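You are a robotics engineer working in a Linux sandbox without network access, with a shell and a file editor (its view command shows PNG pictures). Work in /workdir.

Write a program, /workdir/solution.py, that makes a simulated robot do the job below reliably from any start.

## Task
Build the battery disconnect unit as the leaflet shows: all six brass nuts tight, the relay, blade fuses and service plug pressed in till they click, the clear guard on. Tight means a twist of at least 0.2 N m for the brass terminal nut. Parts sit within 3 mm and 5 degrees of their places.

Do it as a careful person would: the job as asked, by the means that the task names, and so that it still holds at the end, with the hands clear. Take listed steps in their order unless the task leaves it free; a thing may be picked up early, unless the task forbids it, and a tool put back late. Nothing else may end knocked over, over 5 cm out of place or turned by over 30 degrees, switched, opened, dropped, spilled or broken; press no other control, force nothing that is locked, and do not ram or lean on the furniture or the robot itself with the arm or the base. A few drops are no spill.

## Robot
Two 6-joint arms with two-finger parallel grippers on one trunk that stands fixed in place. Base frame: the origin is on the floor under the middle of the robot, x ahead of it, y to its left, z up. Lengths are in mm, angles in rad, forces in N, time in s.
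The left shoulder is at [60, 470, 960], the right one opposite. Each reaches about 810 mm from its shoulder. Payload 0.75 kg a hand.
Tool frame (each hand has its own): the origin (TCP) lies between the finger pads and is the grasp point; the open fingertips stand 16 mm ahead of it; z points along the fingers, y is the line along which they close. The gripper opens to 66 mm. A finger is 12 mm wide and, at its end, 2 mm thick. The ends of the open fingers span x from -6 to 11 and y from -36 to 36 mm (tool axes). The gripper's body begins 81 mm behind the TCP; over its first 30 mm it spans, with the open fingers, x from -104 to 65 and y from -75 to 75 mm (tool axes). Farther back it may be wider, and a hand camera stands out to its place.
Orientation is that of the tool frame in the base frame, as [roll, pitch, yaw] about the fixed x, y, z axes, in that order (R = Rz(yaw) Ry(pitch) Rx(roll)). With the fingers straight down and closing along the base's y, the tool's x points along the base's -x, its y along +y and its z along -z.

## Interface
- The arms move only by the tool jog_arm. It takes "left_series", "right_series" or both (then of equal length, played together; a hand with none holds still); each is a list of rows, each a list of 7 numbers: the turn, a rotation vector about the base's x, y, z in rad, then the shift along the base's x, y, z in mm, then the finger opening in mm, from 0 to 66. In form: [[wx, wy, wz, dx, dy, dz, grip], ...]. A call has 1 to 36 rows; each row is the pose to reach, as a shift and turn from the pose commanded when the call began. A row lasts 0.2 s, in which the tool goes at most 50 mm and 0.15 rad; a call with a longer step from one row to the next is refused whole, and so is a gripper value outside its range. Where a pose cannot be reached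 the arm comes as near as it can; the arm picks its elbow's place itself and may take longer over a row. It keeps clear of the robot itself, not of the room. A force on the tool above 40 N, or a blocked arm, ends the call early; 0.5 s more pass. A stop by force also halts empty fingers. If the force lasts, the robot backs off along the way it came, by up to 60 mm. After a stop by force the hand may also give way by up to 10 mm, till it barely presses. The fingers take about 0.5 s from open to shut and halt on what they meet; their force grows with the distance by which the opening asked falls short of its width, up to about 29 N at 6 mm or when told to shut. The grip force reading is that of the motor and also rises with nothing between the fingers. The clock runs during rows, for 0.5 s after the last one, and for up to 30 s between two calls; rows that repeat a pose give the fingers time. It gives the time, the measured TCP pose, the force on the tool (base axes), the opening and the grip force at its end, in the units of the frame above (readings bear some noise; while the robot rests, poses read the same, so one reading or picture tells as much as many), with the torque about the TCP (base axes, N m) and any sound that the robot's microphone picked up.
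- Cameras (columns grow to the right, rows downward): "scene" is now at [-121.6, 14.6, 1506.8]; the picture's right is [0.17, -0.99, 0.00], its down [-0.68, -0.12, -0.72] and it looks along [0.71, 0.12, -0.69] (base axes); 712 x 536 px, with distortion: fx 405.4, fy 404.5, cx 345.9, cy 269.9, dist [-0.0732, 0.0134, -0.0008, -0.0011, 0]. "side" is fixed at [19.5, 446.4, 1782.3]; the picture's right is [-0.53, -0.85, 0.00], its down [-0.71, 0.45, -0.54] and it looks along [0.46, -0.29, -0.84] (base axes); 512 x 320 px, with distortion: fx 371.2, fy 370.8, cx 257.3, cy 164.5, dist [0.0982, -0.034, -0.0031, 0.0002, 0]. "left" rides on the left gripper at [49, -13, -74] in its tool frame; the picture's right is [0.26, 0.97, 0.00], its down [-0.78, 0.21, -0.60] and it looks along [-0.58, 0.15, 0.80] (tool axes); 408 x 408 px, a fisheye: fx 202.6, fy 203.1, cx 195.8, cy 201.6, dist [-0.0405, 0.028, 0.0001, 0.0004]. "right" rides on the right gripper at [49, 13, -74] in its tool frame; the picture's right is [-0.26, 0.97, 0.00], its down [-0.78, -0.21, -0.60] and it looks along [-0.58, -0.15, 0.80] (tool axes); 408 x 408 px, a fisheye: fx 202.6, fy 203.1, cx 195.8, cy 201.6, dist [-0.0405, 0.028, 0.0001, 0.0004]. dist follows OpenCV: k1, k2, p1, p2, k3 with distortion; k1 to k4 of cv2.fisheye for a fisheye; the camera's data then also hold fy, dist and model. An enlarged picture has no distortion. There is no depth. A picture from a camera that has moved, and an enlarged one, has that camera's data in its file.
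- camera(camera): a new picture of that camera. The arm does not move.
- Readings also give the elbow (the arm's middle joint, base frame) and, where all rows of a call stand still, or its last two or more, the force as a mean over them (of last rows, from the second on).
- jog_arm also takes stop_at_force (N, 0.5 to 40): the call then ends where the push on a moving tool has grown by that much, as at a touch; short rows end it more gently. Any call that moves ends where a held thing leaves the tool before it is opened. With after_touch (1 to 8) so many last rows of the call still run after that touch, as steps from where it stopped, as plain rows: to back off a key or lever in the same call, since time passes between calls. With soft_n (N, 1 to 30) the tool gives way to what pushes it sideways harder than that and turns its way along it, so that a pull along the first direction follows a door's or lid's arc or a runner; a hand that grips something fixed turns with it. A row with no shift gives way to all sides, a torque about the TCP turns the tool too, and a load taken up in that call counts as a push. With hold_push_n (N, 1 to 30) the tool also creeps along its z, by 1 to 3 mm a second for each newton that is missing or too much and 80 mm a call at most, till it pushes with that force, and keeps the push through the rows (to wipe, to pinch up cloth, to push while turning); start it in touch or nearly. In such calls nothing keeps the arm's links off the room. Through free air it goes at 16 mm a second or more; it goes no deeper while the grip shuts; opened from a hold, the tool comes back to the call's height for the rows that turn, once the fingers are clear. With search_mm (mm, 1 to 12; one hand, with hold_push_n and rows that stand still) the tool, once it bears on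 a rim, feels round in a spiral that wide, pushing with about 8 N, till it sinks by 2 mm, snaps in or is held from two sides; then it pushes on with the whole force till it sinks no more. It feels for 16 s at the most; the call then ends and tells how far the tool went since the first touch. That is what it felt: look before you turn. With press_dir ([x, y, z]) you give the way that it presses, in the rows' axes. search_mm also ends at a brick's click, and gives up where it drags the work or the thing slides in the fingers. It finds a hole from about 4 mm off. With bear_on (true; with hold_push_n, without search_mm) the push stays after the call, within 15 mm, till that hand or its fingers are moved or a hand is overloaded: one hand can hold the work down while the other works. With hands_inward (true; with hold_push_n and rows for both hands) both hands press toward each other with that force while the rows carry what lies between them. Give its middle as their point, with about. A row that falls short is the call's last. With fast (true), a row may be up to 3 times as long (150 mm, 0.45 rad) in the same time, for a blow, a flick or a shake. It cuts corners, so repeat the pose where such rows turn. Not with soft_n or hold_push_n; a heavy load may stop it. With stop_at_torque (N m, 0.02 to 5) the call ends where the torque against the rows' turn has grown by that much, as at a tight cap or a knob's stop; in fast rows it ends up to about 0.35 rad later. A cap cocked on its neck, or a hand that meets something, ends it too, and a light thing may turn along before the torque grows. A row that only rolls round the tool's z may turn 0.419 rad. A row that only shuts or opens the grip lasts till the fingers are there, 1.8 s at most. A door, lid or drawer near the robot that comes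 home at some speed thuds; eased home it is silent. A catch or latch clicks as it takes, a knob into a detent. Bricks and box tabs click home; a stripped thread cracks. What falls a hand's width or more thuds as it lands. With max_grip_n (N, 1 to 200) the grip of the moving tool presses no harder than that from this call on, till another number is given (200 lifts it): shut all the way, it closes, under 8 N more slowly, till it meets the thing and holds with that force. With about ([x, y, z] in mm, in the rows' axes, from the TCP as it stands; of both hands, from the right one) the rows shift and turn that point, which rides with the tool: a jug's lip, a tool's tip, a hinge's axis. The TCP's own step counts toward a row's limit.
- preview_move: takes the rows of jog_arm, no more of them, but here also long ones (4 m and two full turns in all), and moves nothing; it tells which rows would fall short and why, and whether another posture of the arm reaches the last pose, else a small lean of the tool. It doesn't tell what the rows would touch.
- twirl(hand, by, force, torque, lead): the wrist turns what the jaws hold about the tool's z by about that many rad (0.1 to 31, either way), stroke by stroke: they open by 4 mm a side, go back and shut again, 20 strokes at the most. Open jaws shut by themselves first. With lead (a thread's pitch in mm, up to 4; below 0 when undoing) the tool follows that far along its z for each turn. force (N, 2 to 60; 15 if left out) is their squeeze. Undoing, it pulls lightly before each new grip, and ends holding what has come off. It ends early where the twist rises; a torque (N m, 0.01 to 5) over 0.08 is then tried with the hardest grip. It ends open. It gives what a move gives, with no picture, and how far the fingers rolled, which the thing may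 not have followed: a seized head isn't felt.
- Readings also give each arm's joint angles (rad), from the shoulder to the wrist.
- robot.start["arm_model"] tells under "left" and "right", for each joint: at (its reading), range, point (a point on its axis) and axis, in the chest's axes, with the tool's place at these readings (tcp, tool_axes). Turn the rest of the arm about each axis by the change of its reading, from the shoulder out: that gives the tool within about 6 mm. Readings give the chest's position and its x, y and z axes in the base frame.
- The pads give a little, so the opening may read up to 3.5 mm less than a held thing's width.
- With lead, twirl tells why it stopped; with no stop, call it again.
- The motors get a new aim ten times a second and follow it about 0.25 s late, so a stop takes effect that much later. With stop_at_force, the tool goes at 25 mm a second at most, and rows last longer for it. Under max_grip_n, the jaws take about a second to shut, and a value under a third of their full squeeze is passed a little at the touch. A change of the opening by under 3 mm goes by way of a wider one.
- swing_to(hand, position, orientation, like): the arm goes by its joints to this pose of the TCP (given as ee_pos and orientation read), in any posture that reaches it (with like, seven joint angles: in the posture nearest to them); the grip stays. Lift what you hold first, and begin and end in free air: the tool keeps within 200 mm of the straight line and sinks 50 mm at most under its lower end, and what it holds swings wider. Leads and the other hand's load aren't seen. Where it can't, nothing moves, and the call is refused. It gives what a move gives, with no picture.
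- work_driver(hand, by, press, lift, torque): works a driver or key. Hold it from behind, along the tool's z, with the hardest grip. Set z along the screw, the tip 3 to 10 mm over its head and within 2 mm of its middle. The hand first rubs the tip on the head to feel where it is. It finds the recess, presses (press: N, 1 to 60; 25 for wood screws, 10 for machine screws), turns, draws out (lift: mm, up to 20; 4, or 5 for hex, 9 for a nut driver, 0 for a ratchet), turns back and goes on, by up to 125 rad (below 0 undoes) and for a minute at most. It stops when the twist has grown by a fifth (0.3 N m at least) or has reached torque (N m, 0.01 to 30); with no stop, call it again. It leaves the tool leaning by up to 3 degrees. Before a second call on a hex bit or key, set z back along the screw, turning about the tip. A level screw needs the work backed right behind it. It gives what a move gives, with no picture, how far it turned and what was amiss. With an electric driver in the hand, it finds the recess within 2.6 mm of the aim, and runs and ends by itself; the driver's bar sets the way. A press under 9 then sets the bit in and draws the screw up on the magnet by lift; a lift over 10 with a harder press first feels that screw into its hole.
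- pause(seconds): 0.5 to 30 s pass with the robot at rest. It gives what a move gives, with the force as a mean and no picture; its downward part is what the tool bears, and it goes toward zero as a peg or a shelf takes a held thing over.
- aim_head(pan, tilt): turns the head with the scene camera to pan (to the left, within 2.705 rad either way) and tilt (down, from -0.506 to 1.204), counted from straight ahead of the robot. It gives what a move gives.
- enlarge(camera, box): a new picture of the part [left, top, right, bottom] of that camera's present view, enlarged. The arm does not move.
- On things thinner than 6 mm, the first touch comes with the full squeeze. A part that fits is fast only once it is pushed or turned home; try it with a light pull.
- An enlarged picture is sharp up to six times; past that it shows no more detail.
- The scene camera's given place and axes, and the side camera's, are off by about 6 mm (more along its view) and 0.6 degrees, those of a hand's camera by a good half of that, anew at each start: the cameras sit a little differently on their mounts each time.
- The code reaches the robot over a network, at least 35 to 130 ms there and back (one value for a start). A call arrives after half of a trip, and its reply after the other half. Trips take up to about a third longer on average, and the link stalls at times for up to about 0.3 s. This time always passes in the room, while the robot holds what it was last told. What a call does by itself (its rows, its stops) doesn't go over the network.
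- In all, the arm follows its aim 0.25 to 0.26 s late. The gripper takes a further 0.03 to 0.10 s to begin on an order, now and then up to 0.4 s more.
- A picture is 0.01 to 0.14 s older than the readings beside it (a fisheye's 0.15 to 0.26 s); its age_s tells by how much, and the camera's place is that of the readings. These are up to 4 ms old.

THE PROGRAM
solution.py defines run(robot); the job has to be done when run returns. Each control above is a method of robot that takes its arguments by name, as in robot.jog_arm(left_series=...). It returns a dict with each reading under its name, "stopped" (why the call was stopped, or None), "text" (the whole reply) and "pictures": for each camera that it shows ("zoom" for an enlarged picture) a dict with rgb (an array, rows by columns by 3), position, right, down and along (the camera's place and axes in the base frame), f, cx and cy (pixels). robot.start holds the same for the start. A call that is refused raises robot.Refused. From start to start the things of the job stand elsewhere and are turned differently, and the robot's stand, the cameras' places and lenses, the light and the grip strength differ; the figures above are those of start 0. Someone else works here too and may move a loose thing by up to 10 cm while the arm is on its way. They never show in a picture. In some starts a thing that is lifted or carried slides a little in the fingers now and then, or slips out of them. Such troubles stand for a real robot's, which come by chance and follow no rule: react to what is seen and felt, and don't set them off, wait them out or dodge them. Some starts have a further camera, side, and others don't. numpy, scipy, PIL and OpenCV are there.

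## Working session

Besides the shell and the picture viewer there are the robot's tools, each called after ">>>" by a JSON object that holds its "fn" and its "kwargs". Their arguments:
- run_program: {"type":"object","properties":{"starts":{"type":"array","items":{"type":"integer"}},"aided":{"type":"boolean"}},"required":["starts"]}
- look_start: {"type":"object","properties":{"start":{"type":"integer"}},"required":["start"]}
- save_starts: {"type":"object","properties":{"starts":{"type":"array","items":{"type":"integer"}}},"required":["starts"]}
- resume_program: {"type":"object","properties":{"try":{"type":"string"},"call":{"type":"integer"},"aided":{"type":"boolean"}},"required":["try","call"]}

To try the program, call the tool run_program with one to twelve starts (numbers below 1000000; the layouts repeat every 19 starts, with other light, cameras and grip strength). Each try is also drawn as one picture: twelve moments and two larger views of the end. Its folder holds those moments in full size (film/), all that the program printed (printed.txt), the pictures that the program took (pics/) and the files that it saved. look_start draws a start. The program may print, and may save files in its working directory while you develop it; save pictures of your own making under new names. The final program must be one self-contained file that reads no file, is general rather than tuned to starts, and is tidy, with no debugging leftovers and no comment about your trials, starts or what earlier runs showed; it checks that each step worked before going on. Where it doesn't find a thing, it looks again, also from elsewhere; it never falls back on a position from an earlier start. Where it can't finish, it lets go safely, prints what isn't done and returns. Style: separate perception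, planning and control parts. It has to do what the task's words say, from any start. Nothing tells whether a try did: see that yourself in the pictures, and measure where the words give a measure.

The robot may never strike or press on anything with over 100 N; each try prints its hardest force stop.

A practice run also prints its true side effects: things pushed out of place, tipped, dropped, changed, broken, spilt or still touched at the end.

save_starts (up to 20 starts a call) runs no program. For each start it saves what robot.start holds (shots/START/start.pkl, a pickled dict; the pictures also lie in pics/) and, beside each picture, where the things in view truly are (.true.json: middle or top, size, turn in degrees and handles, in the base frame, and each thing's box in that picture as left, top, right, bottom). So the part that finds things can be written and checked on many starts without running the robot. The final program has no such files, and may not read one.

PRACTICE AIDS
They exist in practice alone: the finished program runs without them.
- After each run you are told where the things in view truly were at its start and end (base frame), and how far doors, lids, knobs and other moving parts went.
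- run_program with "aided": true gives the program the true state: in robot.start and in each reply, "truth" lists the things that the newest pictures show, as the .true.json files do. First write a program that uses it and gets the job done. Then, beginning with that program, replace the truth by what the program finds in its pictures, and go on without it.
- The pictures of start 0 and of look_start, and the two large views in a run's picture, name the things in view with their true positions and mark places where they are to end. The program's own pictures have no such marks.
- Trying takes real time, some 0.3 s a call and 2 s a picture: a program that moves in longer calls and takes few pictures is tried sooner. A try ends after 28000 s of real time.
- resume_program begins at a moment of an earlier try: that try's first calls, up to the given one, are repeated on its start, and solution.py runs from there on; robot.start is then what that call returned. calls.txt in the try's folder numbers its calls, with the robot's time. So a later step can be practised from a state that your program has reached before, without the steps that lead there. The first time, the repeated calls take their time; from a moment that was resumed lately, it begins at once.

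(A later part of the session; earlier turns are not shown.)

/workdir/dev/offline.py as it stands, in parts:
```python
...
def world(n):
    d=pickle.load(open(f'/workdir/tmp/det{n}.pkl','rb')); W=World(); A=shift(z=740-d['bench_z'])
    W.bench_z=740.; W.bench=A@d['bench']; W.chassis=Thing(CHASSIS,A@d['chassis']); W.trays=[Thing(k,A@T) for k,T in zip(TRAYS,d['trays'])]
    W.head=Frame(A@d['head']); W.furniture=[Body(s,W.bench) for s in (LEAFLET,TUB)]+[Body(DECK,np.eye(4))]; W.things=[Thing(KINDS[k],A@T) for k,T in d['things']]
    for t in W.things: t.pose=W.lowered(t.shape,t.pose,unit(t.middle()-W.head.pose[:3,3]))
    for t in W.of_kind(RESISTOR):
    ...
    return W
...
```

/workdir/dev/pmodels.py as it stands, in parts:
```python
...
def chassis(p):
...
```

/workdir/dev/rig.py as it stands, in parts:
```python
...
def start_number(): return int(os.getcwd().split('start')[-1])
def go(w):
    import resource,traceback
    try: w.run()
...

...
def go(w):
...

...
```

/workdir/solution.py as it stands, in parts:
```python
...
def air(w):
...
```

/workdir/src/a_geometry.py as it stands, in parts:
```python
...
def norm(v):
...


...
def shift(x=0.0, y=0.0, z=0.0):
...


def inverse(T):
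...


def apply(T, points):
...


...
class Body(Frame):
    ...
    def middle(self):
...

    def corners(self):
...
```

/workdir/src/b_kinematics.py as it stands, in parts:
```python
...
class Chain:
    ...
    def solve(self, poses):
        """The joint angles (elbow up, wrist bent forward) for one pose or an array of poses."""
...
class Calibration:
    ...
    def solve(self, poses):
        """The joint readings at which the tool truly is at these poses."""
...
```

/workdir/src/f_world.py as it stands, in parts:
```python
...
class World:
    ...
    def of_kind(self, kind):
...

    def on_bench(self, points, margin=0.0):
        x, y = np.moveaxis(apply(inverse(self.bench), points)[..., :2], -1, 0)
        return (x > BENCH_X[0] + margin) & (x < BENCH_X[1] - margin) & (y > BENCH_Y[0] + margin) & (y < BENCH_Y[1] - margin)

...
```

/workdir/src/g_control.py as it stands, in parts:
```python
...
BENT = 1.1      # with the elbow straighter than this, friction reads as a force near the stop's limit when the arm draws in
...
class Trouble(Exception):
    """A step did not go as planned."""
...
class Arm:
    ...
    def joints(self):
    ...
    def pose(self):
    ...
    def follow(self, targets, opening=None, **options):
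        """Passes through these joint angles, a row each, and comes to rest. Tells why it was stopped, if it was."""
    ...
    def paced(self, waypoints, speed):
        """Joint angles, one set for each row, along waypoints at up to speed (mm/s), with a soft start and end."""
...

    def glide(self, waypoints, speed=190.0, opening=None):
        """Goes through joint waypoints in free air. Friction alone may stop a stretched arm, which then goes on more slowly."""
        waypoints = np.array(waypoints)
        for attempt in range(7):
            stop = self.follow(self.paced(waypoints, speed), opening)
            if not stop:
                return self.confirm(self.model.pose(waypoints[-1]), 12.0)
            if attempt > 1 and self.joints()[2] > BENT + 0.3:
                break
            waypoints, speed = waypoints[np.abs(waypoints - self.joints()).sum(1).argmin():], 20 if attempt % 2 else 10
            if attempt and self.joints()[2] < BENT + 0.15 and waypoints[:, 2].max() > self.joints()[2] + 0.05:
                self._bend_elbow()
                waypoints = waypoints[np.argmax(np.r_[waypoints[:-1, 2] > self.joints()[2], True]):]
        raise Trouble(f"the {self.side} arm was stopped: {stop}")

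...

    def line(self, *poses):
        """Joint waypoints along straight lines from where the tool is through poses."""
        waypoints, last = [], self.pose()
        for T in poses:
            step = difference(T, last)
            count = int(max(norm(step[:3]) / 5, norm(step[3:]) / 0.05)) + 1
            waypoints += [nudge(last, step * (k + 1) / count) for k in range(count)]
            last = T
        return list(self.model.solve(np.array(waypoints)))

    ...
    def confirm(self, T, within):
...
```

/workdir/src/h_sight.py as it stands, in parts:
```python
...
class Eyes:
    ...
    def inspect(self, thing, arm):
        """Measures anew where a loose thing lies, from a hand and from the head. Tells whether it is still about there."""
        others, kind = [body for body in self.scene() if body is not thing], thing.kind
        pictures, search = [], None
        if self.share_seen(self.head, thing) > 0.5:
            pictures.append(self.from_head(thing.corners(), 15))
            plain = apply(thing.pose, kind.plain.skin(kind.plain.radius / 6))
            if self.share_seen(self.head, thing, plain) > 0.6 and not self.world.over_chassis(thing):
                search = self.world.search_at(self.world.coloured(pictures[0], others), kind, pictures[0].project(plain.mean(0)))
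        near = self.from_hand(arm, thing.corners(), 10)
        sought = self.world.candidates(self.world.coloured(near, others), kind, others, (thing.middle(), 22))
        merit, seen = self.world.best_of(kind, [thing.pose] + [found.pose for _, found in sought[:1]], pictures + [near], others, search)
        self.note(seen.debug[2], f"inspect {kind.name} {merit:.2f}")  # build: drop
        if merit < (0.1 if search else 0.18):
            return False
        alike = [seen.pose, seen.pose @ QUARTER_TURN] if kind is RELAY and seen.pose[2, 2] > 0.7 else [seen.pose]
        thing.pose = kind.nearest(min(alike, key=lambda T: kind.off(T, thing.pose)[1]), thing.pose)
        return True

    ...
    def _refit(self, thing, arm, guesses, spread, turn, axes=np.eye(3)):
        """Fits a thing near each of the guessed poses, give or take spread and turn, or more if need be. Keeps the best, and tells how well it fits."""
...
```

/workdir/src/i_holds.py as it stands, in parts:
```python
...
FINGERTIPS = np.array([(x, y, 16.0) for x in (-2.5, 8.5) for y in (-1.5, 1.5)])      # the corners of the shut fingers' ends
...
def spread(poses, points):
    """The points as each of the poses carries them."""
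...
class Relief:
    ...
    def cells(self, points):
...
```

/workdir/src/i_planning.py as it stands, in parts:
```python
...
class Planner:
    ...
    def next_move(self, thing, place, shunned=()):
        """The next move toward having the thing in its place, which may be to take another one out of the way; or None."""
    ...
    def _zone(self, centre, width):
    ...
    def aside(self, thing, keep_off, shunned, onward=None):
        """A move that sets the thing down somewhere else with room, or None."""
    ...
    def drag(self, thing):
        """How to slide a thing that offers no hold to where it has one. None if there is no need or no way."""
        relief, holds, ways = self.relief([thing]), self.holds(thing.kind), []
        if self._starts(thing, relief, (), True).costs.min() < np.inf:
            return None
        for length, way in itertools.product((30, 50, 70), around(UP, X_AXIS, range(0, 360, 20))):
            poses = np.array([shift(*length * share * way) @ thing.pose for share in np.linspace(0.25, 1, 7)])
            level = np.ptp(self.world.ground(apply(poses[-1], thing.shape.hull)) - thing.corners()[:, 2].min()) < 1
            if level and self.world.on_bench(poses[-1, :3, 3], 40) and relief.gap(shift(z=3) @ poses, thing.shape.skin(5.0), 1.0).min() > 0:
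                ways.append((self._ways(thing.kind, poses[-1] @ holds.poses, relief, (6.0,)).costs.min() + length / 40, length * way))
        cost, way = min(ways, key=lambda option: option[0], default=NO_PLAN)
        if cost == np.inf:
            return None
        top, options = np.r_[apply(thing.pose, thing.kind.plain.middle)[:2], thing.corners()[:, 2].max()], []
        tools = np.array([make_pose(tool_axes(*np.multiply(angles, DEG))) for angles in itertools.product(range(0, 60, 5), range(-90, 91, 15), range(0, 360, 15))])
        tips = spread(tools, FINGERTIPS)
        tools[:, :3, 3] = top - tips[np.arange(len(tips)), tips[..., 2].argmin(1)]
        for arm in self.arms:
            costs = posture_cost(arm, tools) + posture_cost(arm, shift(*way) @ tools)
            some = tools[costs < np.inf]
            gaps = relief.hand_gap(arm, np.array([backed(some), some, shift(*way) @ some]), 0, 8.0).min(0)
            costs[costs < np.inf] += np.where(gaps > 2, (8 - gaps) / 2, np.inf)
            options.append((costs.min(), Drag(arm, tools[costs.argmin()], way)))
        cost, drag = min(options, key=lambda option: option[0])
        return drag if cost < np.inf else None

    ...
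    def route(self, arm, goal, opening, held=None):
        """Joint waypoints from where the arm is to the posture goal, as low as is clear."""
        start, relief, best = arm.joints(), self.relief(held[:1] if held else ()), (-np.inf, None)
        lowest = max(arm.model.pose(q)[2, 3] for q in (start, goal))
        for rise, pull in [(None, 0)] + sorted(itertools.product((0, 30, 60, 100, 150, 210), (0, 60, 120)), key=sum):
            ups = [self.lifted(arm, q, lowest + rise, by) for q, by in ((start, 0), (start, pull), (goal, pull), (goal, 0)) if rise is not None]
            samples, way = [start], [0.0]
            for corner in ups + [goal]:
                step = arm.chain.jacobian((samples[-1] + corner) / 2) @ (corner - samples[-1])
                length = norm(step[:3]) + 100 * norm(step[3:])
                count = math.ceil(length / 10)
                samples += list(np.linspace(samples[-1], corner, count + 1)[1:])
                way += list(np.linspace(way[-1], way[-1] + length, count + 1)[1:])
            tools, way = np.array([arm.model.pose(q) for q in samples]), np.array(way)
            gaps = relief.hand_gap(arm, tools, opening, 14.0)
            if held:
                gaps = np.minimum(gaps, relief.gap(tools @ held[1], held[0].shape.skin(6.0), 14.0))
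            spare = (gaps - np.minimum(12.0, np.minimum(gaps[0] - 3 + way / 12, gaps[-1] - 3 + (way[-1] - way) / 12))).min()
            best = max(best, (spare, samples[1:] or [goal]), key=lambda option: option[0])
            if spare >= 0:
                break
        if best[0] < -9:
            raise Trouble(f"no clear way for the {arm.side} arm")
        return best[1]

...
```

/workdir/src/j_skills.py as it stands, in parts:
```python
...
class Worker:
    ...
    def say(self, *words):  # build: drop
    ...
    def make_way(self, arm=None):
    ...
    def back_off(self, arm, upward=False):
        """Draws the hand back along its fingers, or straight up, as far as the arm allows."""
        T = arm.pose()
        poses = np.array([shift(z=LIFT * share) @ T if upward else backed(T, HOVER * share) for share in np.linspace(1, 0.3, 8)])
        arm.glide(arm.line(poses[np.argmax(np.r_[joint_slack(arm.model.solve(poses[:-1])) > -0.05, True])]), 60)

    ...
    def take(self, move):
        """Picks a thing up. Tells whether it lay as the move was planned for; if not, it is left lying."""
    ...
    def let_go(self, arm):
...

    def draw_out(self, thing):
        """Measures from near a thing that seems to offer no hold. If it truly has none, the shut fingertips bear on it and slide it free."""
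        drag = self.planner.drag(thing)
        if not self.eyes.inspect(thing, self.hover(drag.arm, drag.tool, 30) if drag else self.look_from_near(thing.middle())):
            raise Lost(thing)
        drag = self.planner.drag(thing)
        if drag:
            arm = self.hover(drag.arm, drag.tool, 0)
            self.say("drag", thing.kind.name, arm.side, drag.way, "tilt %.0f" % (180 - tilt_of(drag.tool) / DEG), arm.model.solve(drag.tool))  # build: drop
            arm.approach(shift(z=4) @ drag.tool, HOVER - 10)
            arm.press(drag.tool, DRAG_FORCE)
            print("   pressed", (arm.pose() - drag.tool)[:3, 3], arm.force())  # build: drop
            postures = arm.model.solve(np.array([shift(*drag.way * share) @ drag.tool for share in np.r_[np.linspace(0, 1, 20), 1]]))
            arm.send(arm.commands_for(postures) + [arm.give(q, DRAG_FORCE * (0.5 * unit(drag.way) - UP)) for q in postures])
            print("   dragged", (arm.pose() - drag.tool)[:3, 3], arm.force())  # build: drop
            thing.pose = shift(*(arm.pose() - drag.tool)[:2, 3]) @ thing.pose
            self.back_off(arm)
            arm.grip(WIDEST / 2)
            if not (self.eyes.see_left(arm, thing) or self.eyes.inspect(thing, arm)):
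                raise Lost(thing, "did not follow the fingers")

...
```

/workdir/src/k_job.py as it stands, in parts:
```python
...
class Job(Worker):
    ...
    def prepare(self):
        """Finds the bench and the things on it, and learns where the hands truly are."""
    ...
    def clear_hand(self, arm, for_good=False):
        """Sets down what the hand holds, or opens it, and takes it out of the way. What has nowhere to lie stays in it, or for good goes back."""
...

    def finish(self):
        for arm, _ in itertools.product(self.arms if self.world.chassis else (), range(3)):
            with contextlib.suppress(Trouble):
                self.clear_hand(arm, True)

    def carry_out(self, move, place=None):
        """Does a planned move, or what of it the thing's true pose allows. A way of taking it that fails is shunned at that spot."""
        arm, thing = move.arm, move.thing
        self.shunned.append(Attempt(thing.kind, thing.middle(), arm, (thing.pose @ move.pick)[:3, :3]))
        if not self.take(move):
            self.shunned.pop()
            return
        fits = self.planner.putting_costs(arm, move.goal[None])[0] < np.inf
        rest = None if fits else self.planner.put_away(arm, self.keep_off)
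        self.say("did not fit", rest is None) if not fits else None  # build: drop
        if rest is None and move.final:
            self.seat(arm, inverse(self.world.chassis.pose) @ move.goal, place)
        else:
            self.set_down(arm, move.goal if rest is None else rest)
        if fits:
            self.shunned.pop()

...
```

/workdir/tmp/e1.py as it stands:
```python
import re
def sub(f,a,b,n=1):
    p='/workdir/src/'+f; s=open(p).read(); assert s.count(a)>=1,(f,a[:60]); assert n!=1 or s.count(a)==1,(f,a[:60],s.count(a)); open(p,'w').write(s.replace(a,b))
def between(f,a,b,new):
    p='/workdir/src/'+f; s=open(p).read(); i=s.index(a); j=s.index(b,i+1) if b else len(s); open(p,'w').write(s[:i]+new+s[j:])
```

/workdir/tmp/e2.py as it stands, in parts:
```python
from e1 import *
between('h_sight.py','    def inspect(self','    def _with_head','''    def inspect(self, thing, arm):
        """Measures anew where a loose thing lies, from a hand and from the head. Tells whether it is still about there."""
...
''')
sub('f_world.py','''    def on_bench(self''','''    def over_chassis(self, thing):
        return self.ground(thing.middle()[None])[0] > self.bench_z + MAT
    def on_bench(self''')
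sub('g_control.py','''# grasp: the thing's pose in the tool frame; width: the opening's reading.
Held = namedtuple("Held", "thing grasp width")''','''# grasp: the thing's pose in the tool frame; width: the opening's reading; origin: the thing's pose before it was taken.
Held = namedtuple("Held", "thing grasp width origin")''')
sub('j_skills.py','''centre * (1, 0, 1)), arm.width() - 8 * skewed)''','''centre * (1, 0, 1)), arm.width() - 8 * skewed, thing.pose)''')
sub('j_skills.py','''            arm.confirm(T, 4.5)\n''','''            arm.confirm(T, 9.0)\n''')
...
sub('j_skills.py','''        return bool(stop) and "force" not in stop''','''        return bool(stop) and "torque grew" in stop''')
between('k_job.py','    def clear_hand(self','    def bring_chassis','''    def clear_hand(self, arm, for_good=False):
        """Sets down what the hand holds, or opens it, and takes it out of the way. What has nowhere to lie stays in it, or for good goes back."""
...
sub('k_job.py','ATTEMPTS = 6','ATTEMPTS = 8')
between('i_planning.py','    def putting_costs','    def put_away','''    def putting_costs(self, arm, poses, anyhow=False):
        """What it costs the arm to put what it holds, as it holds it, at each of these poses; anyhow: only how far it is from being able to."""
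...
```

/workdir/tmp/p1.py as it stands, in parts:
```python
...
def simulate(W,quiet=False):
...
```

```bash
cd /workdir/tmp; cat > ed.py <<'EOF'
from e1 import *
# drag
sub('i_planning.py',"""        tips = spread(tools, FINGERTIPS)
""","""        tools = tools[(np.abs(tools[:, 2, 1]) >= 0.8 * np.abs(tools[:, 2, 0])) & (np.abs(tools[:, 2, 1]) < 0.56)]      # so that a pad's edge bears, not its side
        tips = spread(tools, FINGERTIPS)
""")
# staircase
between('g_control.py','    def glide(self','    def line(self','''    def glide(self, waypoints, speed=190.0, opening=None, leaving=False):
        """Goes through joint waypoints in free air. Friction alone may stop a stretched arm, which then goes on more slowly,
        or first bends its elbow. For a hand that is only leaving a spot, that is enough."""
        waypoints = np.array(waypoints)
        for attempt in range(7):
            stop = self.follow(self.paced(waypoints, speed), opening)
            if not stop:
                return self.confirm(self.model.pose(waypoints[-1]), 12.0)
            stretched = self.joints()[2] < BENT + 0.3
            if attempt > 1 and not stretched:
                break
            waypoints, speed = waypoints[np.abs(waypoints - self.joints()).sum(1).argmin():], 20 if attempt % 2 else 10
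            if attempt and stretched and (leaving or waypoints[:, 2].max() > self.joints()[2] + 0.05):
                if self._bend_elbow() and leaving:
                    return None
                waypoints = waypoints[np.argmax(np.r_[waypoints[:-1, 2] > self.joints()[2], True]):]
        raise Trouble(f"the {self.side} arm was stopped: {stop}")

    def _bend_elbow(self):
        """Lifts by the shoulder while the elbow opens, then bends the elbow while the shoulder sinks: so their friction cancels
        in the reading. Tells whether the hand got higher and nearer."""
        def step(shoulder, elbow, rows):
            return self.follow(np.linspace(self.joints(), self.joints() + (0, shoulder, elbow, 0, 0, 0), rows + 1)[1:])

        before = self.joints()[1]
        stop, risen = step(-0.26, -0.03, 14), before - self.joints()[1]
        print("   staircase", risen, stop)  # build: drop
        return not stop and risen > 0.1 and not (step(0.03, 0.03, 4) or step(0.01, 1.6 * (risen - 0.1), 10))

''')
sub('j_skills.py',"> -0.05, True])]), 60)","> -0.05, True])]), 60, leaving=True)")
EOF
python3 ed.py; cd ..; (./py tmp/td.py; ./py tmp/u5.py) 2>&1 | cut -c1-260; grep -n "POST_X\|POST_Y\|SOCKET_Y\|^FLOOR" src/d_models.py | head; grep -n "CHASSIS" src/d_models.py | head -5
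```

```text
[[-2.5   0.   16.  ]
 [ 0.12  0.   16.  ]
 [ 8.5   0.   16.  ]]
green blade fuse [225.99 200.67   4.  ] [ 704.88 -147.28  742.82]
None 10.340270280838013
None 0.23744940757751465
green blade fuse [226.08 200.73   3.88] [ 682.72 -163.76  745.2 ]
None 10.756340265274048
None 0.30226969718933105
green blade fuse [226.08 200.73   3.88] [ 682.72 -163.76  745.2 ]
None 3.215440273284912
('right', array([ -8.68, -49.24,   0.  ]), array([[  -0.82,   -0.18,    0.54,  680.76],
       [   0.18,    0.82,    0.54, -172.71],
       [  -0.54,    0.54,   -0.64,  765.78],
       [   0.  ,    0.  ,    0.  ,    1.  ]]), array([ 0.36,  1.11,  0.98,  1.03,  0.4 , -0.5 ])) 0.29900336265563965
12.009959851612532 (np.float64(28.7), False)
/workdir/runs/050_start122 belief [ 761.27 -355.17  774.27] tilt 16.3 yaw -166.2 [0.28 0.01 0.96]
   judge rank 19.37 merit 0.03 q 0.26 ev 0.28 plaus 0.68 [ 790.14 -351.85  765.85] [ 0.22 -0.    0.98] yaw -16.2 [np.float64(0.26)] sink -7.5
   judge rank 128.75 merit 0.17 q 0.50 ev 0.33 plaus 1.00 [ 761.12 -353.59  776.15] [ 0.28 -0.    0.96] yaw -170.1 [np.float64(0.5)] sink 1.9
   judge rank 143.94 merit 0.12 q 0.47 ev 0.25 plaus 1.00 [ 761.23 -353.49  776.16] [ 0.28 -0.    0.96] yaw 30.3 [np.float64(0.47)] sink 1.9
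   judge rank 24.04 merit 0.05 q 0.34 ev 0.15 plaus 1.00 [ 759.49 -354.05  777.01] [ 0.27 -0.    0.96] yaw 155.3 [np.float64(0.34)] sink 2.5
   judge rank 0.00 merit 0.00 q 0.36 ev 0.02 plaus 0.00 [ 756.84 -353.59  760.69] [-0.37  0.   -0.93] yaw 40.0 [np.float64(0.36)] sink -23.7
   judge rank 33.91 merit 0.06 q 0.35 ev 0.18 plaus 1.00 [ 760.56 -354.22  776.47] [0.28 0.   0.96] yaw 102.0 [np.float64(0.35)] sink 2.3
   judge rank 0.00 merit 0.00 q 0.21 ev -0.01 plaus 1.00 [ 759.28 -354.21  776.48] [ 0.11 -0.06  0.99] yaw 30.9 [np.float64(0.21)] sink -0.8
   judge rank 4.54 merit 0.01 q 0.23 ev 0.07 plaus 1.00 [ 759.47 -353.76  776.2 ] [ 0.11 -0.02  0.99] yaw -168.9 [np.float64(0.23)] sink -0.1
   judge rank 81.29 merit 0.12 q 0.40 ev 0.29 plaus 1.00 [ 759.18 -354.09  776.84] [0.28 0.01 0.96] yaw -166.0 [np.float64(0.36), np.float64(0.44)] sink 2.2
   judge rank 75.05 merit 0.11 q 0.40 ev 0.28 plaus 1.00 [ 759.25 -354.06  776.83] [0.28 0.01 0.96] yaw 13.9 [np.float64(0.35), np.float64(0.45)] sink 2.2
   judge rank 0.00 merit 0.00 q 0.24 ev -0.14 plaus 0.01 [ 756.23 -353.59  763.74] [-0.27  0.02 -0.96] yaw -144.5 [np.float64(0.14), np.float64(0.34)] sink -15.9
   judge rank 22.49 merit 0.04 q 0.36 ev 0.11 plaus 1.00 [ 760.17 -353.98  776.17] [0.3  0.01 0.96] yaw -77.5 [np.float64(0.27), np.float64(0.44)] sink 1.7
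   judge rank 30.21 merit 0.04 q 0.28 ev 0.20 plaus 1.00 [ 760.94 -353.69  776.32] [ 0.22 -0.01  0.98] yaw -159.2 [np.float64(0.28), np.float64(0.29)] sink 2.1
   judge rank 10.50 merit 0.02 q 0.23 ev 0.18 plaus 1.00 [ 759.47 -353.84  777.81] [ 0.16 -0.01  0.99] yaw 11.3 [np.float64(0.17), np.float64(0.28)] sink 2.3
True 1.0784623622894287
/workdir/runs/050_start27 belief [ 768.55 -349.75  766.7 ] tilt 16.2 yaw -166.3 [0.28 0.01 0.96]
   judge rank 55.49 merit 0.08 q 0.28 ev 0.44 plaus 1.00 [ 790.75 -348.3   761.15] [0.18 0.01 0.98] yaw -168.6 [np.float64(0.28)] sink -4.1
   judge rank 272.47 merit 0.20 q 0.48 ev 0.41 plaus 1.00 [ 768.82 -348.36  767.71] [ 0.28 -0.    0.96] yaw 28.2 [np.float64(0.48)] sink 1.0
   judge rank 31.99 merit 0.05 q 0.25 ev 0.41 plaus 1.00 [ 770.96 -347.85  767.04] [ 0.27 -0.    0.96] yaw 158.9 [np.float64(0.25)] sink 0.5
   judge rank 77.65 merit 0.08 q 0.36 ev 0.21 plaus 1.00 [ 766.24 -348.6   769.02] [ 0.27 -0.    0.96] yaw 115.2 [np.float64(0.36)] sink 1.8
   judge rank 0.00 merit 0.00 q 0.36 ev 0.02 plaus 0.00 [ 765.04 -348.3   751.79] [-0.33 -0.01 -0.94] yaw 35.7 [np.float64(0.36)] sink -24.3
   judge rank 109.14 merit 0.10 q 0.39 ev 0.27 plaus 1.00 [ 768.18 -348.68  768.02] [ 0.28 -0.    0.96] yaw 118.8 [np.float64(0.39)] sink 1.4
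   judge rank 183.75 merit 0.16 q 0.41 ev 0.38 plaus 1.00 [ 770.27 -348.13  768.34] [ 0.23 -0.01  0.97] yaw 30.4 [np.float64(0.41)] sink 2.3
   judge rank 95.23 merit 0.08 q 0.38 ev 0.22 plaus 1.00 [ 770.54 -348.11  768.2 ] [ 0.22 -0.01  0.97] yaw 114.9 [np.float64(0.38)] sink 1.4
   judge rank 152.17 merit 0.12 q 0.42 ev 0.28 plaus 1.00 [ 766.64 -349.04  768.56] [0.28 0.01 0.96] yaw -166.5 [np.float64(0.41), np.float64(0.44)] sink 1.9
   judge rank 141.82 merit 0.12 q 0.41 ev 0.29 plaus 1.00 [ 766.73 -349.01  768.53] [0.27 0.01 0.96] yaw 13.5 [np.float64(0.39), np.float64(0.44)] sink 1.9
   judge rank 0.00 merit 0.00 q 0.16 ev -0.11 plaus 0.00 [ 764.3  -349.32  754.87] [-0.26 -0.   -0.96] yaw 141.4 [np.float64(0.18), np.float64(0.15)] sink -17.1
   judge rank 5.56 merit 0.01 q 0.19 ev 0.20 plaus 1.00 [ 765.67 -348.63  769.19] [0.26 0.   0.96] yaw -143.9 [np.float64(0.12), np.float64(0.25)] sink 2.0
   judge rank 58.90 merit 0.09 q 0.37 ev 0.23 plaus 1.00 [ 766.63 -349.14  769.34] [0.24 0.01 0.97] yaw -161.3 [np.float64(0.39), np.float64(0.36)] sink 2.6
   judge rank 43.21 merit 0.07 q 0.33 ev 0.24 plaus 1.00 [ 767.01 -348.91  769.26] [0.24 0.01 0.97] yaw 8.0 [np.float64(0.32), np.float64(0.34)] sink 1.9
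True 0.7884316444396973
/workdir/runs/050_start8 belief [ 771.22 -353.12  768.96] tilt 16.3 yaw 13.7 [0.28 0.01 0.96]
   judge rank 26.91 merit 0.06 q 0.30 ev 0.27 plaus 1.00 [ 785.43 -346.27  765.18] [ 0.24 -0.01  0.97] yaw -114.8 [np.float64(0.3)] sink -3.2
   judge rank 377.32 merit 0.25 q 0.53 ev 0.48 plaus 1.00 [ 771.18 -352.18  770.15] [ 0.27 -0.    0.96] yaw 11.3 [np.float64(0.53)] sink 1.4
   judge rank 139.60 merit 0.10 q 0.50 ev 0.20 plaus 1.00 [ 770.97 -352.43  770.14] [0.27 0.   0.96] yaw 95.7 [np.float64(0.5)] sink 1.3
   judge rank 43.69 merit 0.06 q 0.29 ev 0.27 plaus 1.00 [ 770.56 -352.03  770.37] [0.27 0.   0.96] yaw -102.2 [np.float64(0.29)] sink 1.6
   judge rank 0.00 merit 0.00 q 0.33 ev 0.04 plaus 0.00 [ 767.9  -351.76  753.87] [-0.33 -0.01 -0.94] yaw -1.3 [np.float64(0.33)] sink -26.0
   judge rank 23.59 merit 0.03 q 0.27 ev 0.23 plaus 1.00 [ 770.54 -352.05  770.48] [ 0.27 -0.    0.96] yaw 103.1 [np.float64(0.27)] sink 1.7
   judge rank 26.23 merit 0.04 q 0.27 ev 0.24 plaus 1.00 [ 770.78 -352.23  769.78] [ 0.14 -0.03  0.99] yaw 11.3 [np.float64(0.27)] sink -0.9
   judge rank 89.95 merit 0.07 q 0.43 ev 0.16 plaus 1.00 [ 773.02 -351.72  770.41] [ 0.23 -0.01  0.97] yaw 98.9 [np.float64(0.43)] sink 1.4
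   judge rank 45.12 merit 0.06 q 0.30 ev 0.35 plaus 0.79 [ 799.27 -350.05  760.93] [ 0.19 -0.01  0.98] yaw -7.5 [np.float64(0.3)] sink -6.7
   judge rank 278.73 merit 0.21 q 0.49 ev 0.43 plaus 1.00 [ 771.22 -352.07  770.06] [ 0.27 -0.    0.96] yaw 179.1 [np.float64(0.49)] sink 1.2
   judge rank 23.70 merit 0.03 q 0.30 ev 0.13 plaus 1.00 [ 769.36 -352.79  771.08] [ 0.26 -0.    0.97] yaw 143.2 [np.float64(0.3)] sink 1.7
   judge rank 63.96 merit 0.08 q 0.46 ev 0.18 plaus 1.00 [ 770.13 -352.23  770.74] [ 0.26 -0.    0.97] yaw -52.8 [np.float64(0.46)] sink 1.4
   judge rank 0.00 merit 0.00 q 0.34 ev 0.05 plaus 0.00 [ 767.91 -351.77  753.85] [-0.33 -0.01 -0.94] yaw 164.4 [np.float64(0.34)] sink -25.9
   judge rank 113.46 merit 0.08 q 0.49 ev 0.16 plaus 1.00 [ 770.18 -352.22  770.63] [ 0.26 -0.    0.96] yaw -81.7 [np.float64(0.49)] sink 1.3
   judge rank 10.27 merit 0.02 q 0.23 ev 0.18 plaus 1.00 [ 770.69 -352.07  769.91] [ 0.13 -0.02  0.99] yaw 173.0 [np.float64(0.23)] sink -0.7
   judge rank 63.12 merit 0.06 q 0.36 ev 0.16 plaus 1.00 [ 773.27 -351.7   770.26] [ 0.23 -0.01  0.97] yaw -78.0 [np.float64(0.36)] sink 2.1
   judge rank 257.05 merit 0.17 q 0.51 ev 0.34 plaus 1.00 [ 769.99 -352.48  770.34] [0.28 0.01 0.96] yaw 13.8 [np.float64(0.52), np.float64(0.5)] sink 1.4
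   judge rank 254.67 merit 0.17 q 0.51 ev 0.34 plaus 1.00 [ 770.   -352.48  770.34] [0.28 0.01 0.96] yaw 13.8 [np.float64(0.52), np.float64(0.5)] sink 1.4
   judge rank 0.00 merit 0.00 q 0.29 ev -0.06 plaus 0.00 [ 766.56 -352.29  755.15] [-0.36 -0.02 -0.93] yaw -4.5 [np.float64(0.17), np.float64(0.4)] sink -26.4
   judge rank 64.51 merit 0.06 q 0.41 ev 0.14 plaus 1.00 [ 770.17 -352.52  770.25] [0.28 0.01 0.96] yaw 93.1 [np.float64(0.38), np.float64(0.43)] sink 1.3
   judge rank 173.07 merit 0.14 q 0.43 ev 0.32 plaus 1.00 [ 770.24 -352.52  770.76] [0.26 0.   0.97] yaw 17.3 [np.float64(0.45), np.float64(0.41)] sink 2.0
   judge rank 78.84 merit 0.11 q 0.40 ev 0.29 plaus 1.00 [ 770.18 -352.57  771.11] [0.24 0.   0.97] yaw 19.1 [np.float64(0.42), np.float64(0.37)] sink 1.9
True 1.0554585456848145
8:FLOOR = 16.0                        # the top of the chassis' plate
9:POST_X, POST_Y = (-95.0, 0.0, 95.0), (0.0, 72.0)
12:SOCKET_Y = -75.0
21:    for y, colour in zip(POST_Y, ("white", "red")):
22:        for x, top, stud in zip(POST_X, POST_TOP, STUD_TOP):
28:    pieces += [box(span(-26, 29.5), span(SOCKET_Y, 29.5), (FLOOR, 31.5), "slate"), patch(span(-26, 7.2), span(SOCKET_Y, 19.1), 31.5, "hole")]
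30:        pieces += [box(span(x, 13.7), span(SOCKET_Y, 32.5), (FLOOR, 31.5), "slate"), patch(span(x, 4.1), span(SOCKET_Y, 23.2), 31.5, "hole"),
32:    pieces += [box(span(108, 27.9), span(SOCKET_Y, 51.9), (FLOOR, 35.5), "orange"), patch(span(108, 11), span(SOCKET_Y, 37), 35.5, "hole")]
33:    return pieces + [drum(x, SOCKET_Y, (FLOOR, 26.4), 2.6, "steel", sides=8) for x in (-122.1, -62.1)]
180:CHASSIS = Kind("chassis", chassis_pieces(), (("orange", 12), ("red", 90)), turns=(), level=True)
```

```bash
cd /workdir; cat solution.py | tail -90; cat dev/build.py; cat tmp/stub.py; cat dev/offline.py | head -60
```

```text
import sys; sys.path.insert(0,'/workdir/dev')
from rig import *
import traceback
class Done(Exception): pass
def step(arm,d,n=1,tag=''):
    q=arm.joints(); T=arm.pose(); d=np.array(d,float); stop=arm.follow(np.linspace(q,q+d,n+1)[1:])
    print(tag,1e3*d[[1,2,4]],n,'->',1e3*(arm.joints()-q)[[1,2,4]],'q',arm.joints()[[1,2,4]],'d',(arm.pose()-T)[:3,3],'F',arm.force(),'%.0f'%norm(arm.force()),'STOP' if stop else '')
    return stop
def swing(arm,q):
    c=q+arm.lead(q,np.sign(q-arm.joints())); T=arm.chain.pose(c); t=arm.link.readings['clock']; P=arm.pose()
    r=arm.link.call('swing_to',hand=arm.side,position=T[:3,3].tolist(),orientation=Rotation.from_matrix(T[:3,:3]).as_euler('xyz').tolist())
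    arm.command=c; print('swing',q,'->',arm.joints(),(arm.pose()-P)[:3,3],arm.force(),r['stopped'],'%.1f s'%(r['clock']-t))
    if r['stopped']:
        for a in arm.link.arms: a.resync()
def air(w):
    w.clear_view(); a=w.arms[1]
    def out(q2,q3=0,q4=.6):
        swing(a,np.array([0,0.6,1.2,q3,q4,0])); 
        for k in range(3):
            if not step(a,np.array([0,0.6+(1.2-q2)*.45,q2,q3,q4,0])-a.joints(),25,'out'): break
    for q2 in (.55,.42):
        out(q2); step(a,(0,-.09,.2,0,-.11,0),8,'jog in wr-')
        out(q2); step(a,(0,-.09,.2,0,.03,0),8,'jog in wr+')
        out(q2); swing(a,a.joints()+(0,-.09,.2,0,-.11,0))
    out(.75,1.2,.25); step(a,(0,-.09,.2,.2,-.02,-.2),5,'jog in roll')
    out(.75,1.2,.25); swing(a,a.joints()+(0,-.09,.2,.2,-.02,-.2))
    out(.75,1.2,.25); step(a,(0,-.09,.2,0,.03,0),5,'jog in noroll')
def green(w,n):
    w.prepare(); W=w.world
    t=W.of_kind(BLADE_FUSES[1])[0]
    c=min(W.of_kind(CONTACTOR),key=lambda c:norm(c.middle()-t.middle()))
    for _ in range(3):
        if norm(c.middle()-t.middle())<170: w.carry_out(w.planner.aside(c,[w.planner._zone(t.middle(),400)],[]))
    w.make_way(); checkpoint(w,'moved'); arm=w.arms[1]; first=True
    for tilt,roll,force,opening in [(40,205,7,0),(40,180,7,0),(50,180,7,0),(40,155,7,0),(50,205,7,0),(50,155,7,0),(45,180,3,0),(45,180,12,0),(45,180,7,10),(42,0,7,0),(42,90,7,0),(42,230,7,0),(42,130,7,0),(58,180,7,0)]:
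        h=math.atan2(*(t.middle()-arm.chain.shoulder)[1::-1]); T=make_pose(tool_axes(tilt*DEG,h,h+roll*DEG))
        tips=apply(T,FINGERTIPS); T[:3,3]=np.r_[apply(t.pose,t.kind.plain.middle)[:2],t.corners()[:,2].max()]-tips[tips[:,2].argmin()]
        x=apply(inverse(W.bench),t.middle())[0]; way=np.array([0,-10. if x<285 else 10.,0])
        q=arm.model.solve(T); gap=w.planner.relief([t]).hand_gap(arm,np.array([T,backed(T)]),0,8.).min()
        print('==',tilt,roll,force,opening,'x %.1f'%x,'y_z %.2f'%T[2,1],q,'slack %.2f gap %.1f'%(joint_slack(q),gap))
        if joint_slack(q)<-0.02 or gap<1: continue
        try:
            w.hover(arm,T,30)
            if first: w.eyes.inspect(t,arm); first=False
            arm.grip(opening); arm.approach(shift(z=4)@T,HOVER-10); arm.press(T,force); P=arm.pose()
            ps=arm.model.solve(np.array([shift(*way*s)@T for s in np.r_[np.linspace(0,1,7),1]]))
            arm.send(arm.commands_for(ps)+[arm.give(q,force*(0.5*unit(way)-UP)) for q in ps]); gone=(arm.pose()-P)[:3,3]
            w.back_off(arm); arm.grip(33); before=t.pose
            qq=w.eyes._refit(t,arm,[shift(*gone[:2]*s)@before for s in (0,.5,1)],2.,3*DEG)
            print('   pressed',(P-T)[:3,3],'gone',gone,'thing',difference(t.pose,before)*K,'q %.2f'%qq)
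        except Trouble as e: print(e)
def run(robot):
    n=start_number(); w=Job(robot)
    try:
        air(w) if n==0 else green(w,n)
    except Exception: traceback.print_exc(file=sys.stdout)
    print('\n'*3+' '*2500)
"""joins src/*.py into one self-contained file"""
import re,sys,ast
ORDER='a_geometry b_kinematics c_fitting d_models e_search f_world g_control h_sight i_holds i_planning j_skills k_job'.split()
body,imports=[],[]
for m in ORDER:
    lines=[]
    for l in open(f'/workdir/src/{m}.py').read().split('\n'):
        if l.endswith('# build: drop'): continue
        if l.endswith('# build: import') or re.match(r'(import|from) ',l): imports.append(l.split('  #')[0]); continue
        lines.append(l)
    body.append('\n'.join(lines).strip('\n'))
third=lambda l:l.split()[1].split('.')[0] in ('numpy','scipy','cv2')
key=lambda l:(l.startswith('from'),l.split()[1])
imports=set(imports)
head=open('/workdir/src/head.txt').read()+'\n'+'\n'.join(sorted((l for l in imports if not third(l)),key=key))+'\n\n'+'\n'.join(sorted(filter(third,imports),key=key))
text=head+'\n\n'+'\n\n\n'.join(body)+'\n'
text=re.sub(r'\n{4,}','\n\n\n',text); text=re.sub(r'\n{3}(    )',r'\n\n\1',text)
tree=ast.parse(text)
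for f in ast.walk(tree):
    if isinstance(f,ast.FunctionDef):
        st={n.id for n in ast.walk(f) if isinstance(n,ast.Name) and isinstance(n.ctx,ast.Store)}|{a.arg for a in f.args.args}
        ld={n.id for n in ast.walk(f) if isinstance(n,ast.Name) and isinstance(n.ctx,ast.Load)}
        un=[n for n in st-ld if n not in ('_','self')]
        if un: print('unused in',f.name,un)
names=[n.name for n in ast.walk(tree) if isinstance(n,(ast.FunctionDef,ast.ClassDef))]+[t.id for n in tree.body if isinstance(n,ast.Assign) for x in n.targets for t in ast.walk(x) if isinstance(t,ast.Name)]
print('never used:',[n for n in set(names) if len(re.findall(r'\b'+n+r'\b',text))<2 and not n.startswith('__')])
print('suspect:',[l.strip()[:70] for l in text.split('\n') if re.search(r'debug|\.say\(|rig\b|\.note\(|build:',l)])
out=sys.argv[1] if len(sys.argv)>1 else '/workdir/solution.py'
open(out,'w').write(text); print(out,len(text.split('\n')),'lines, longest',max(map(len,text.split('\n'))))
import sys; sys.path.insert(0,'/workdir/dev')
from rig import *
def run(robot):
    go(Job(robot))
from rig import *
class FakeArm:
    def __init__(s,side):
        s.side=side; s.chain=Chain(side); s.held=None; s.opening=66
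        cam=make_pose(np.array([[.26*(1 if side=='left' else -1),-.78,-.58],[.97,.21*(1 if side=='left' else -1),.15*(1 if side=='left' else -1)],[0,-.6,.8]]),(49,-13 if side=='left' else 13,-74))
        s.model=Calibration(s.chain,cam); s.q=Worker.rest_posture(s)
    def joints(s): return s.q
    def pose(s): return s.model.pose(s.q)
    def width(s): return s.opening
KINDS={k.name:k for k in PARTS}
def world(n):
    d=pickle.load(open(f'/workdir/tmp/det{n}.pkl','rb')); W=World(); A=shift(z=740-d['bench_z'])
    W.bench_z=740.; W.bench=A@d['bench']; W.chassis=Thing(CHASSIS,A@d['chassis']); W.trays=[Thing(k,A@T) for k,T in zip(TRAYS,d['trays'])]
    W.head=Frame(A@d['head']); W.furniture=[Body(s,W.bench) for s in (LEAFLET,TUB)]+[Body(DECK,np.eye(4))]; W.things=[Thing(KINDS[k],A@T) for k,T in d['things']]
    for t in W.things: t.pose=W.lowered(t.shape,t.pose,unit(t.middle()-W.head.pose[:3,3]))
    for t in W.of_kind(RESISTOR):
        if t.pose[2,2]<-.5: t.pose=W.lowered(t.shape,turned_about(t.pose,rot_exp(t.pose[:3,0]*math.pi),t.middle()),-UP)
    return W
def topview(W,scale=0.42,extra=(),title=''):
    im=np.full((int(760*scale),int(1400*scale),3),235,np.uint8)
    def px(p): p=np.asarray(p); return np.round(16*scale*np.stack([700-p[...,1],900-p[...,0]],-1)).astype(np.int32)
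    cv2.polylines(im,[px(apply(W.bench,[(BENCH_X[0],BENCH_Y[0],0),(BENCH_X[1],BENCH_Y[0],0),(BENCH_X[1],BENCH_Y[1],0),(BENCH_X[0],BENCH_Y[1],0)]))],True,(0,0,0),1,cv2.LINE_AA,4)
    names=list(COLOURS); ps=[(apply(b.pose,p.points),COLOURS[names[p.material]] if names[p.material]!='mat' else (170,175,185)) for b in W.bodies()+W.furniture+list(extra) for p in b.shape.pieces]
    for P,c in sorted(ps,key=lambda t:t[0][:,2].max()): cv2.fillConvexPoly(im,cv2.convexHull(px(P)),c,cv2.LINE_AA,4)
    for y in (470,-470):
        for r in (575,700): cv2.circle(im,tuple(px((60,y,0))),int(16*scale*r),(255,0,255),1,cv2.LINE_AA,4)
    return label(im,title)
```

```bash
cd /workdir/tmp; cat > ed.py <<'EOF'
from e1 import *
sub('h_sight.py',"""        if merit < (0.1 if search else 0.18):
            return False
""","""        if merit < (0.1 if search else 0.18):       # the hand's shadow may spoil the colours: then the edges have to tell
            return merit > 0.03 and self._refit(thing, arm, [thing.pose], 2.0, 3 * DEG) > 0.35
""".replace("the hand's shadow may spoil the colours: then the edges have to tell","where the colours hardly tell, the edges have to"))
sub('i_planning.py','''as low as is clear."""
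        start, relief, best = arm.joints(), self.relief(held[:1] if held else ()), (-np.inf, None)''','''as low as is clear. A load goes round the posts rather than across them."""
        start, relief, best = arm.joints(), self.relief(held[:1] if held else ()), (-np.inf, 0, None)''')
sub('i_planning.py','''            best = max(best, (spare, samples[1:] or [goal]), key=lambda option: option[0])
            if spare >= 0:
                break
        if best[0] < -9:
            raise Trouble(f"no clear way for the {arm.side} arm")
        return best[1]''','''            across = np.diff(way) @ self.world.among_posts(spread(tools[1:] @ held[1], held[0].shape.middle[None])[:, 0]) if held else 0
            self.seen.append((rise, pull, round(spare), round(way[-1]), round(across))) if hasattr(self, "seen") else None  # build: drop
            best = max(best, (min(spare, 0), -way[-1] - 8 * across, samples[1:] or [goal]), key=lambda option: option[:2])
            if spare >= 0 and across < 45:
                break
        if best[0] < -9:
            raise Trouble(f"no clear way for the {arm.side} arm")
        return best[2]''')
sub('f_world.py','''    def on_bench(self''','''    def among_posts(self, points):
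        """Which points lie over the part of the chassis where the fingers could not get at a fallen thing."""
        x, y = np.moveaxis(apply(inverse(self.chassis.pose), points)[..., :2], -1, 0)
        return (np.abs(x) < POST_X[-1] + 35) & (y > POST_Y[0] - 25) & (y < POST_Y[1] + 35)

    def on_bench(self''')
EOF
python3 ed.py; cd ..; cat > tmp/r1.py <<'EOF'
from p1 import *
import p1
R=Planner.route; tot=np.zeros(5)
def route(s,arm,goal,opening,held=None):
    s.seen=[]; t0=time.process_time(); r=R(s,arm,goal,opening,held)
    if held:
        ok=[o for o in s.seen if o[2]>=0] or s.seen; b=min(ok,key=lambda o:o[3]+8*o[4]); tot[:]+=ok[0][3],ok[0][4],b[3],b[4],time.process_time()-t0
        if b is not ok[0] and V: print(held[0].kind.name,arm.side,ok[0],b)
    return r
Planner.route=route
for n in map(int,sys.argv[1:]):
    V=n==9; tot[:]=0; r=simulate(world(n)); print(n,tot,r[:200])
EOF
for n in 9 3 5 12; do ./py tmp/r1.py $n > tmp/r1_$n.txt 2>&1 & done; wait; cat tmp/r1_{9,3,5,12}.txt; nproc
```

```text
contactor right (60, 0, 2, 1016, 221) (60, 120, 2, 1150, 171)
contactor right (60, 0, 2, 425, 198) (60, 120, 2, 601, 106)
current sensor right (60, 0, 2, 1015, 310) (60, 120, 2, 1154, 107)
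nut left (0, 0, 2, 433, 119) (0, 60, 2, 552, 43)
nut left (30, 0, 2, 787, 270) (0, 120, 2, 898, 46)
nut left (60, 0, 2, 1408, 398) (60, 120, 2, 1553, 186)
barrier plate left (60, 0, 2, 428, 190) (60, 120, 2, 608, 153)
relay right (60, 0, 2, 454, 127) (30, 60, 0, 483, 0)
resistor right (None, 0, -65, 475, 99) (0, 0, -55, 482, 0)
yellow blade fuse right (100, 0, 2, 960, 50) (60, 60, 2, 943, 0)
guard left (60, 60, 2, 719, 287) (60, 120, 2, 802, 211)
9 [17841.    2702.   18947.    1456.       3.53] moves 28 tow 1.35|baco 13:R37>52 2:R30>30|baminu 1:L30>30 l8@24|rela 13:R53>52(q0.77) 1:R23>22
3 [15345.    2973.   16384.    1515.       3.23] moves 23 tow 1.46|barinu 9:L39>37(q0.74) r46@0
5 [18516.    2462.   19451.    1305.       3.25] moves 28 tow 1.39|mafu 14:R44>30 5:R39>39|baminu 9:L16>15 4:L45>45 r10@24
12 [17293.   2986.  18466.   1491.      3.8] moves 25 tow 1.40|sepl 13:R23>22(q0.75) 3:R45>45
2
```

```bash
cd /workdir/tmp; cat > ed.py <<'EOF'
from e1 import *
between('k_job.py','    def finish(self','    def carry_out','''    def finish(self):
        """Leaves both hands empty and out of the way."""
        for arm, attempt in itertools.product(self.arms if self.world.chassis else (), range(4)):
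            with contextlib.suppress(Trouble):
                if arm.held and attempt > 1:
                    self.lower_here(arm)
                self.clear_hand(arm, True)

''')
sub('j_skills.py','''    def draw_out(self''','''    def lower_here(self, arm):
        """Lowers the held thing straight down onto what is under it, and lets go."""
        relief, points = self.planner.relief([arm.held.thing]), arm.held.thing.corners()
        height = (points[:, 2] - relief.grown[2].ravel()[relief.cells(points)]).min()
        arm.follow(arm.paced(arm.line(shift(z=-max(height, 0)) @ arm.pose()), 20))
        self.let_go(arm)

    def draw_out(self''')
EOF
python3 ed.py; cd ..; cat > solution.py <<'EOF'
import sys; sys.path.insert(0,'/workdir/dev')
from rig import *
import traceback
def far(w,n):
    w.prepare(); W=w.world; P=w.planner
    c=max(W.of_kind(CONTACTOR),key=lambda c:c.pose[0,3]); zone=[P._zone(c.middle(),300)]
    m=P.aside(c,zone,[]); print('first',m.arm.model.solve(c.pose@m.pick))
    sh=[]
    for _ in range(3 if n==122 else 0):
        if m.arm.model.solve(c.pose@m.pick)[3]**2<0.2: break
        sh.append(Attempt(c.kind,c.middle(),m.arm,(c.pose@m.pick)[:3,:3])); m=P.aside(c,zone,sh); print('next',m.arm.model.solve(c.pose@m.pick))
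    for _ in range(3):
        p=c.middle(); w.carry_out(m); w.say('carried',p,c.middle())
        if norm(p-c.middle())>50: break
        m=P.aside(c,zone,sh)
    w.finish()
def green(w,n):
    w.prepare(); W=w.world
    t=W.of_kind(BLADE_FUSES[1])[0]
    c=min(W.of_kind(CONTACTOR),key=lambda c:norm(c.middle()-t.middle()))
    for _ in range(3):
        if norm(c.middle()-t.middle())<170: w.carry_out(w.planner.aside(c,[w.planner._zone(t.middle(),400)],[]))
    w.make_way(); p=t.middle(); w.draw_out(t); w.say('drawn',p,t.middle())
    m=w.planner.next_move(t,[p for p in PLACES if p.kind is t.kind][0]); print(w.planner.cost,m and m.final)
    if m and w.take(m): w.lower_here(m.arm)
    w.finish()
def run(robot):
    n=start_number(); w=Job(robot)
    try:
        far(w,n) if n%19==8 else green(w,n)
    except Exception: traceback.print_exc(file=sys.stdout)
    print('\n'*3+' '*2500)
EOF
```

```text
(no output)
```

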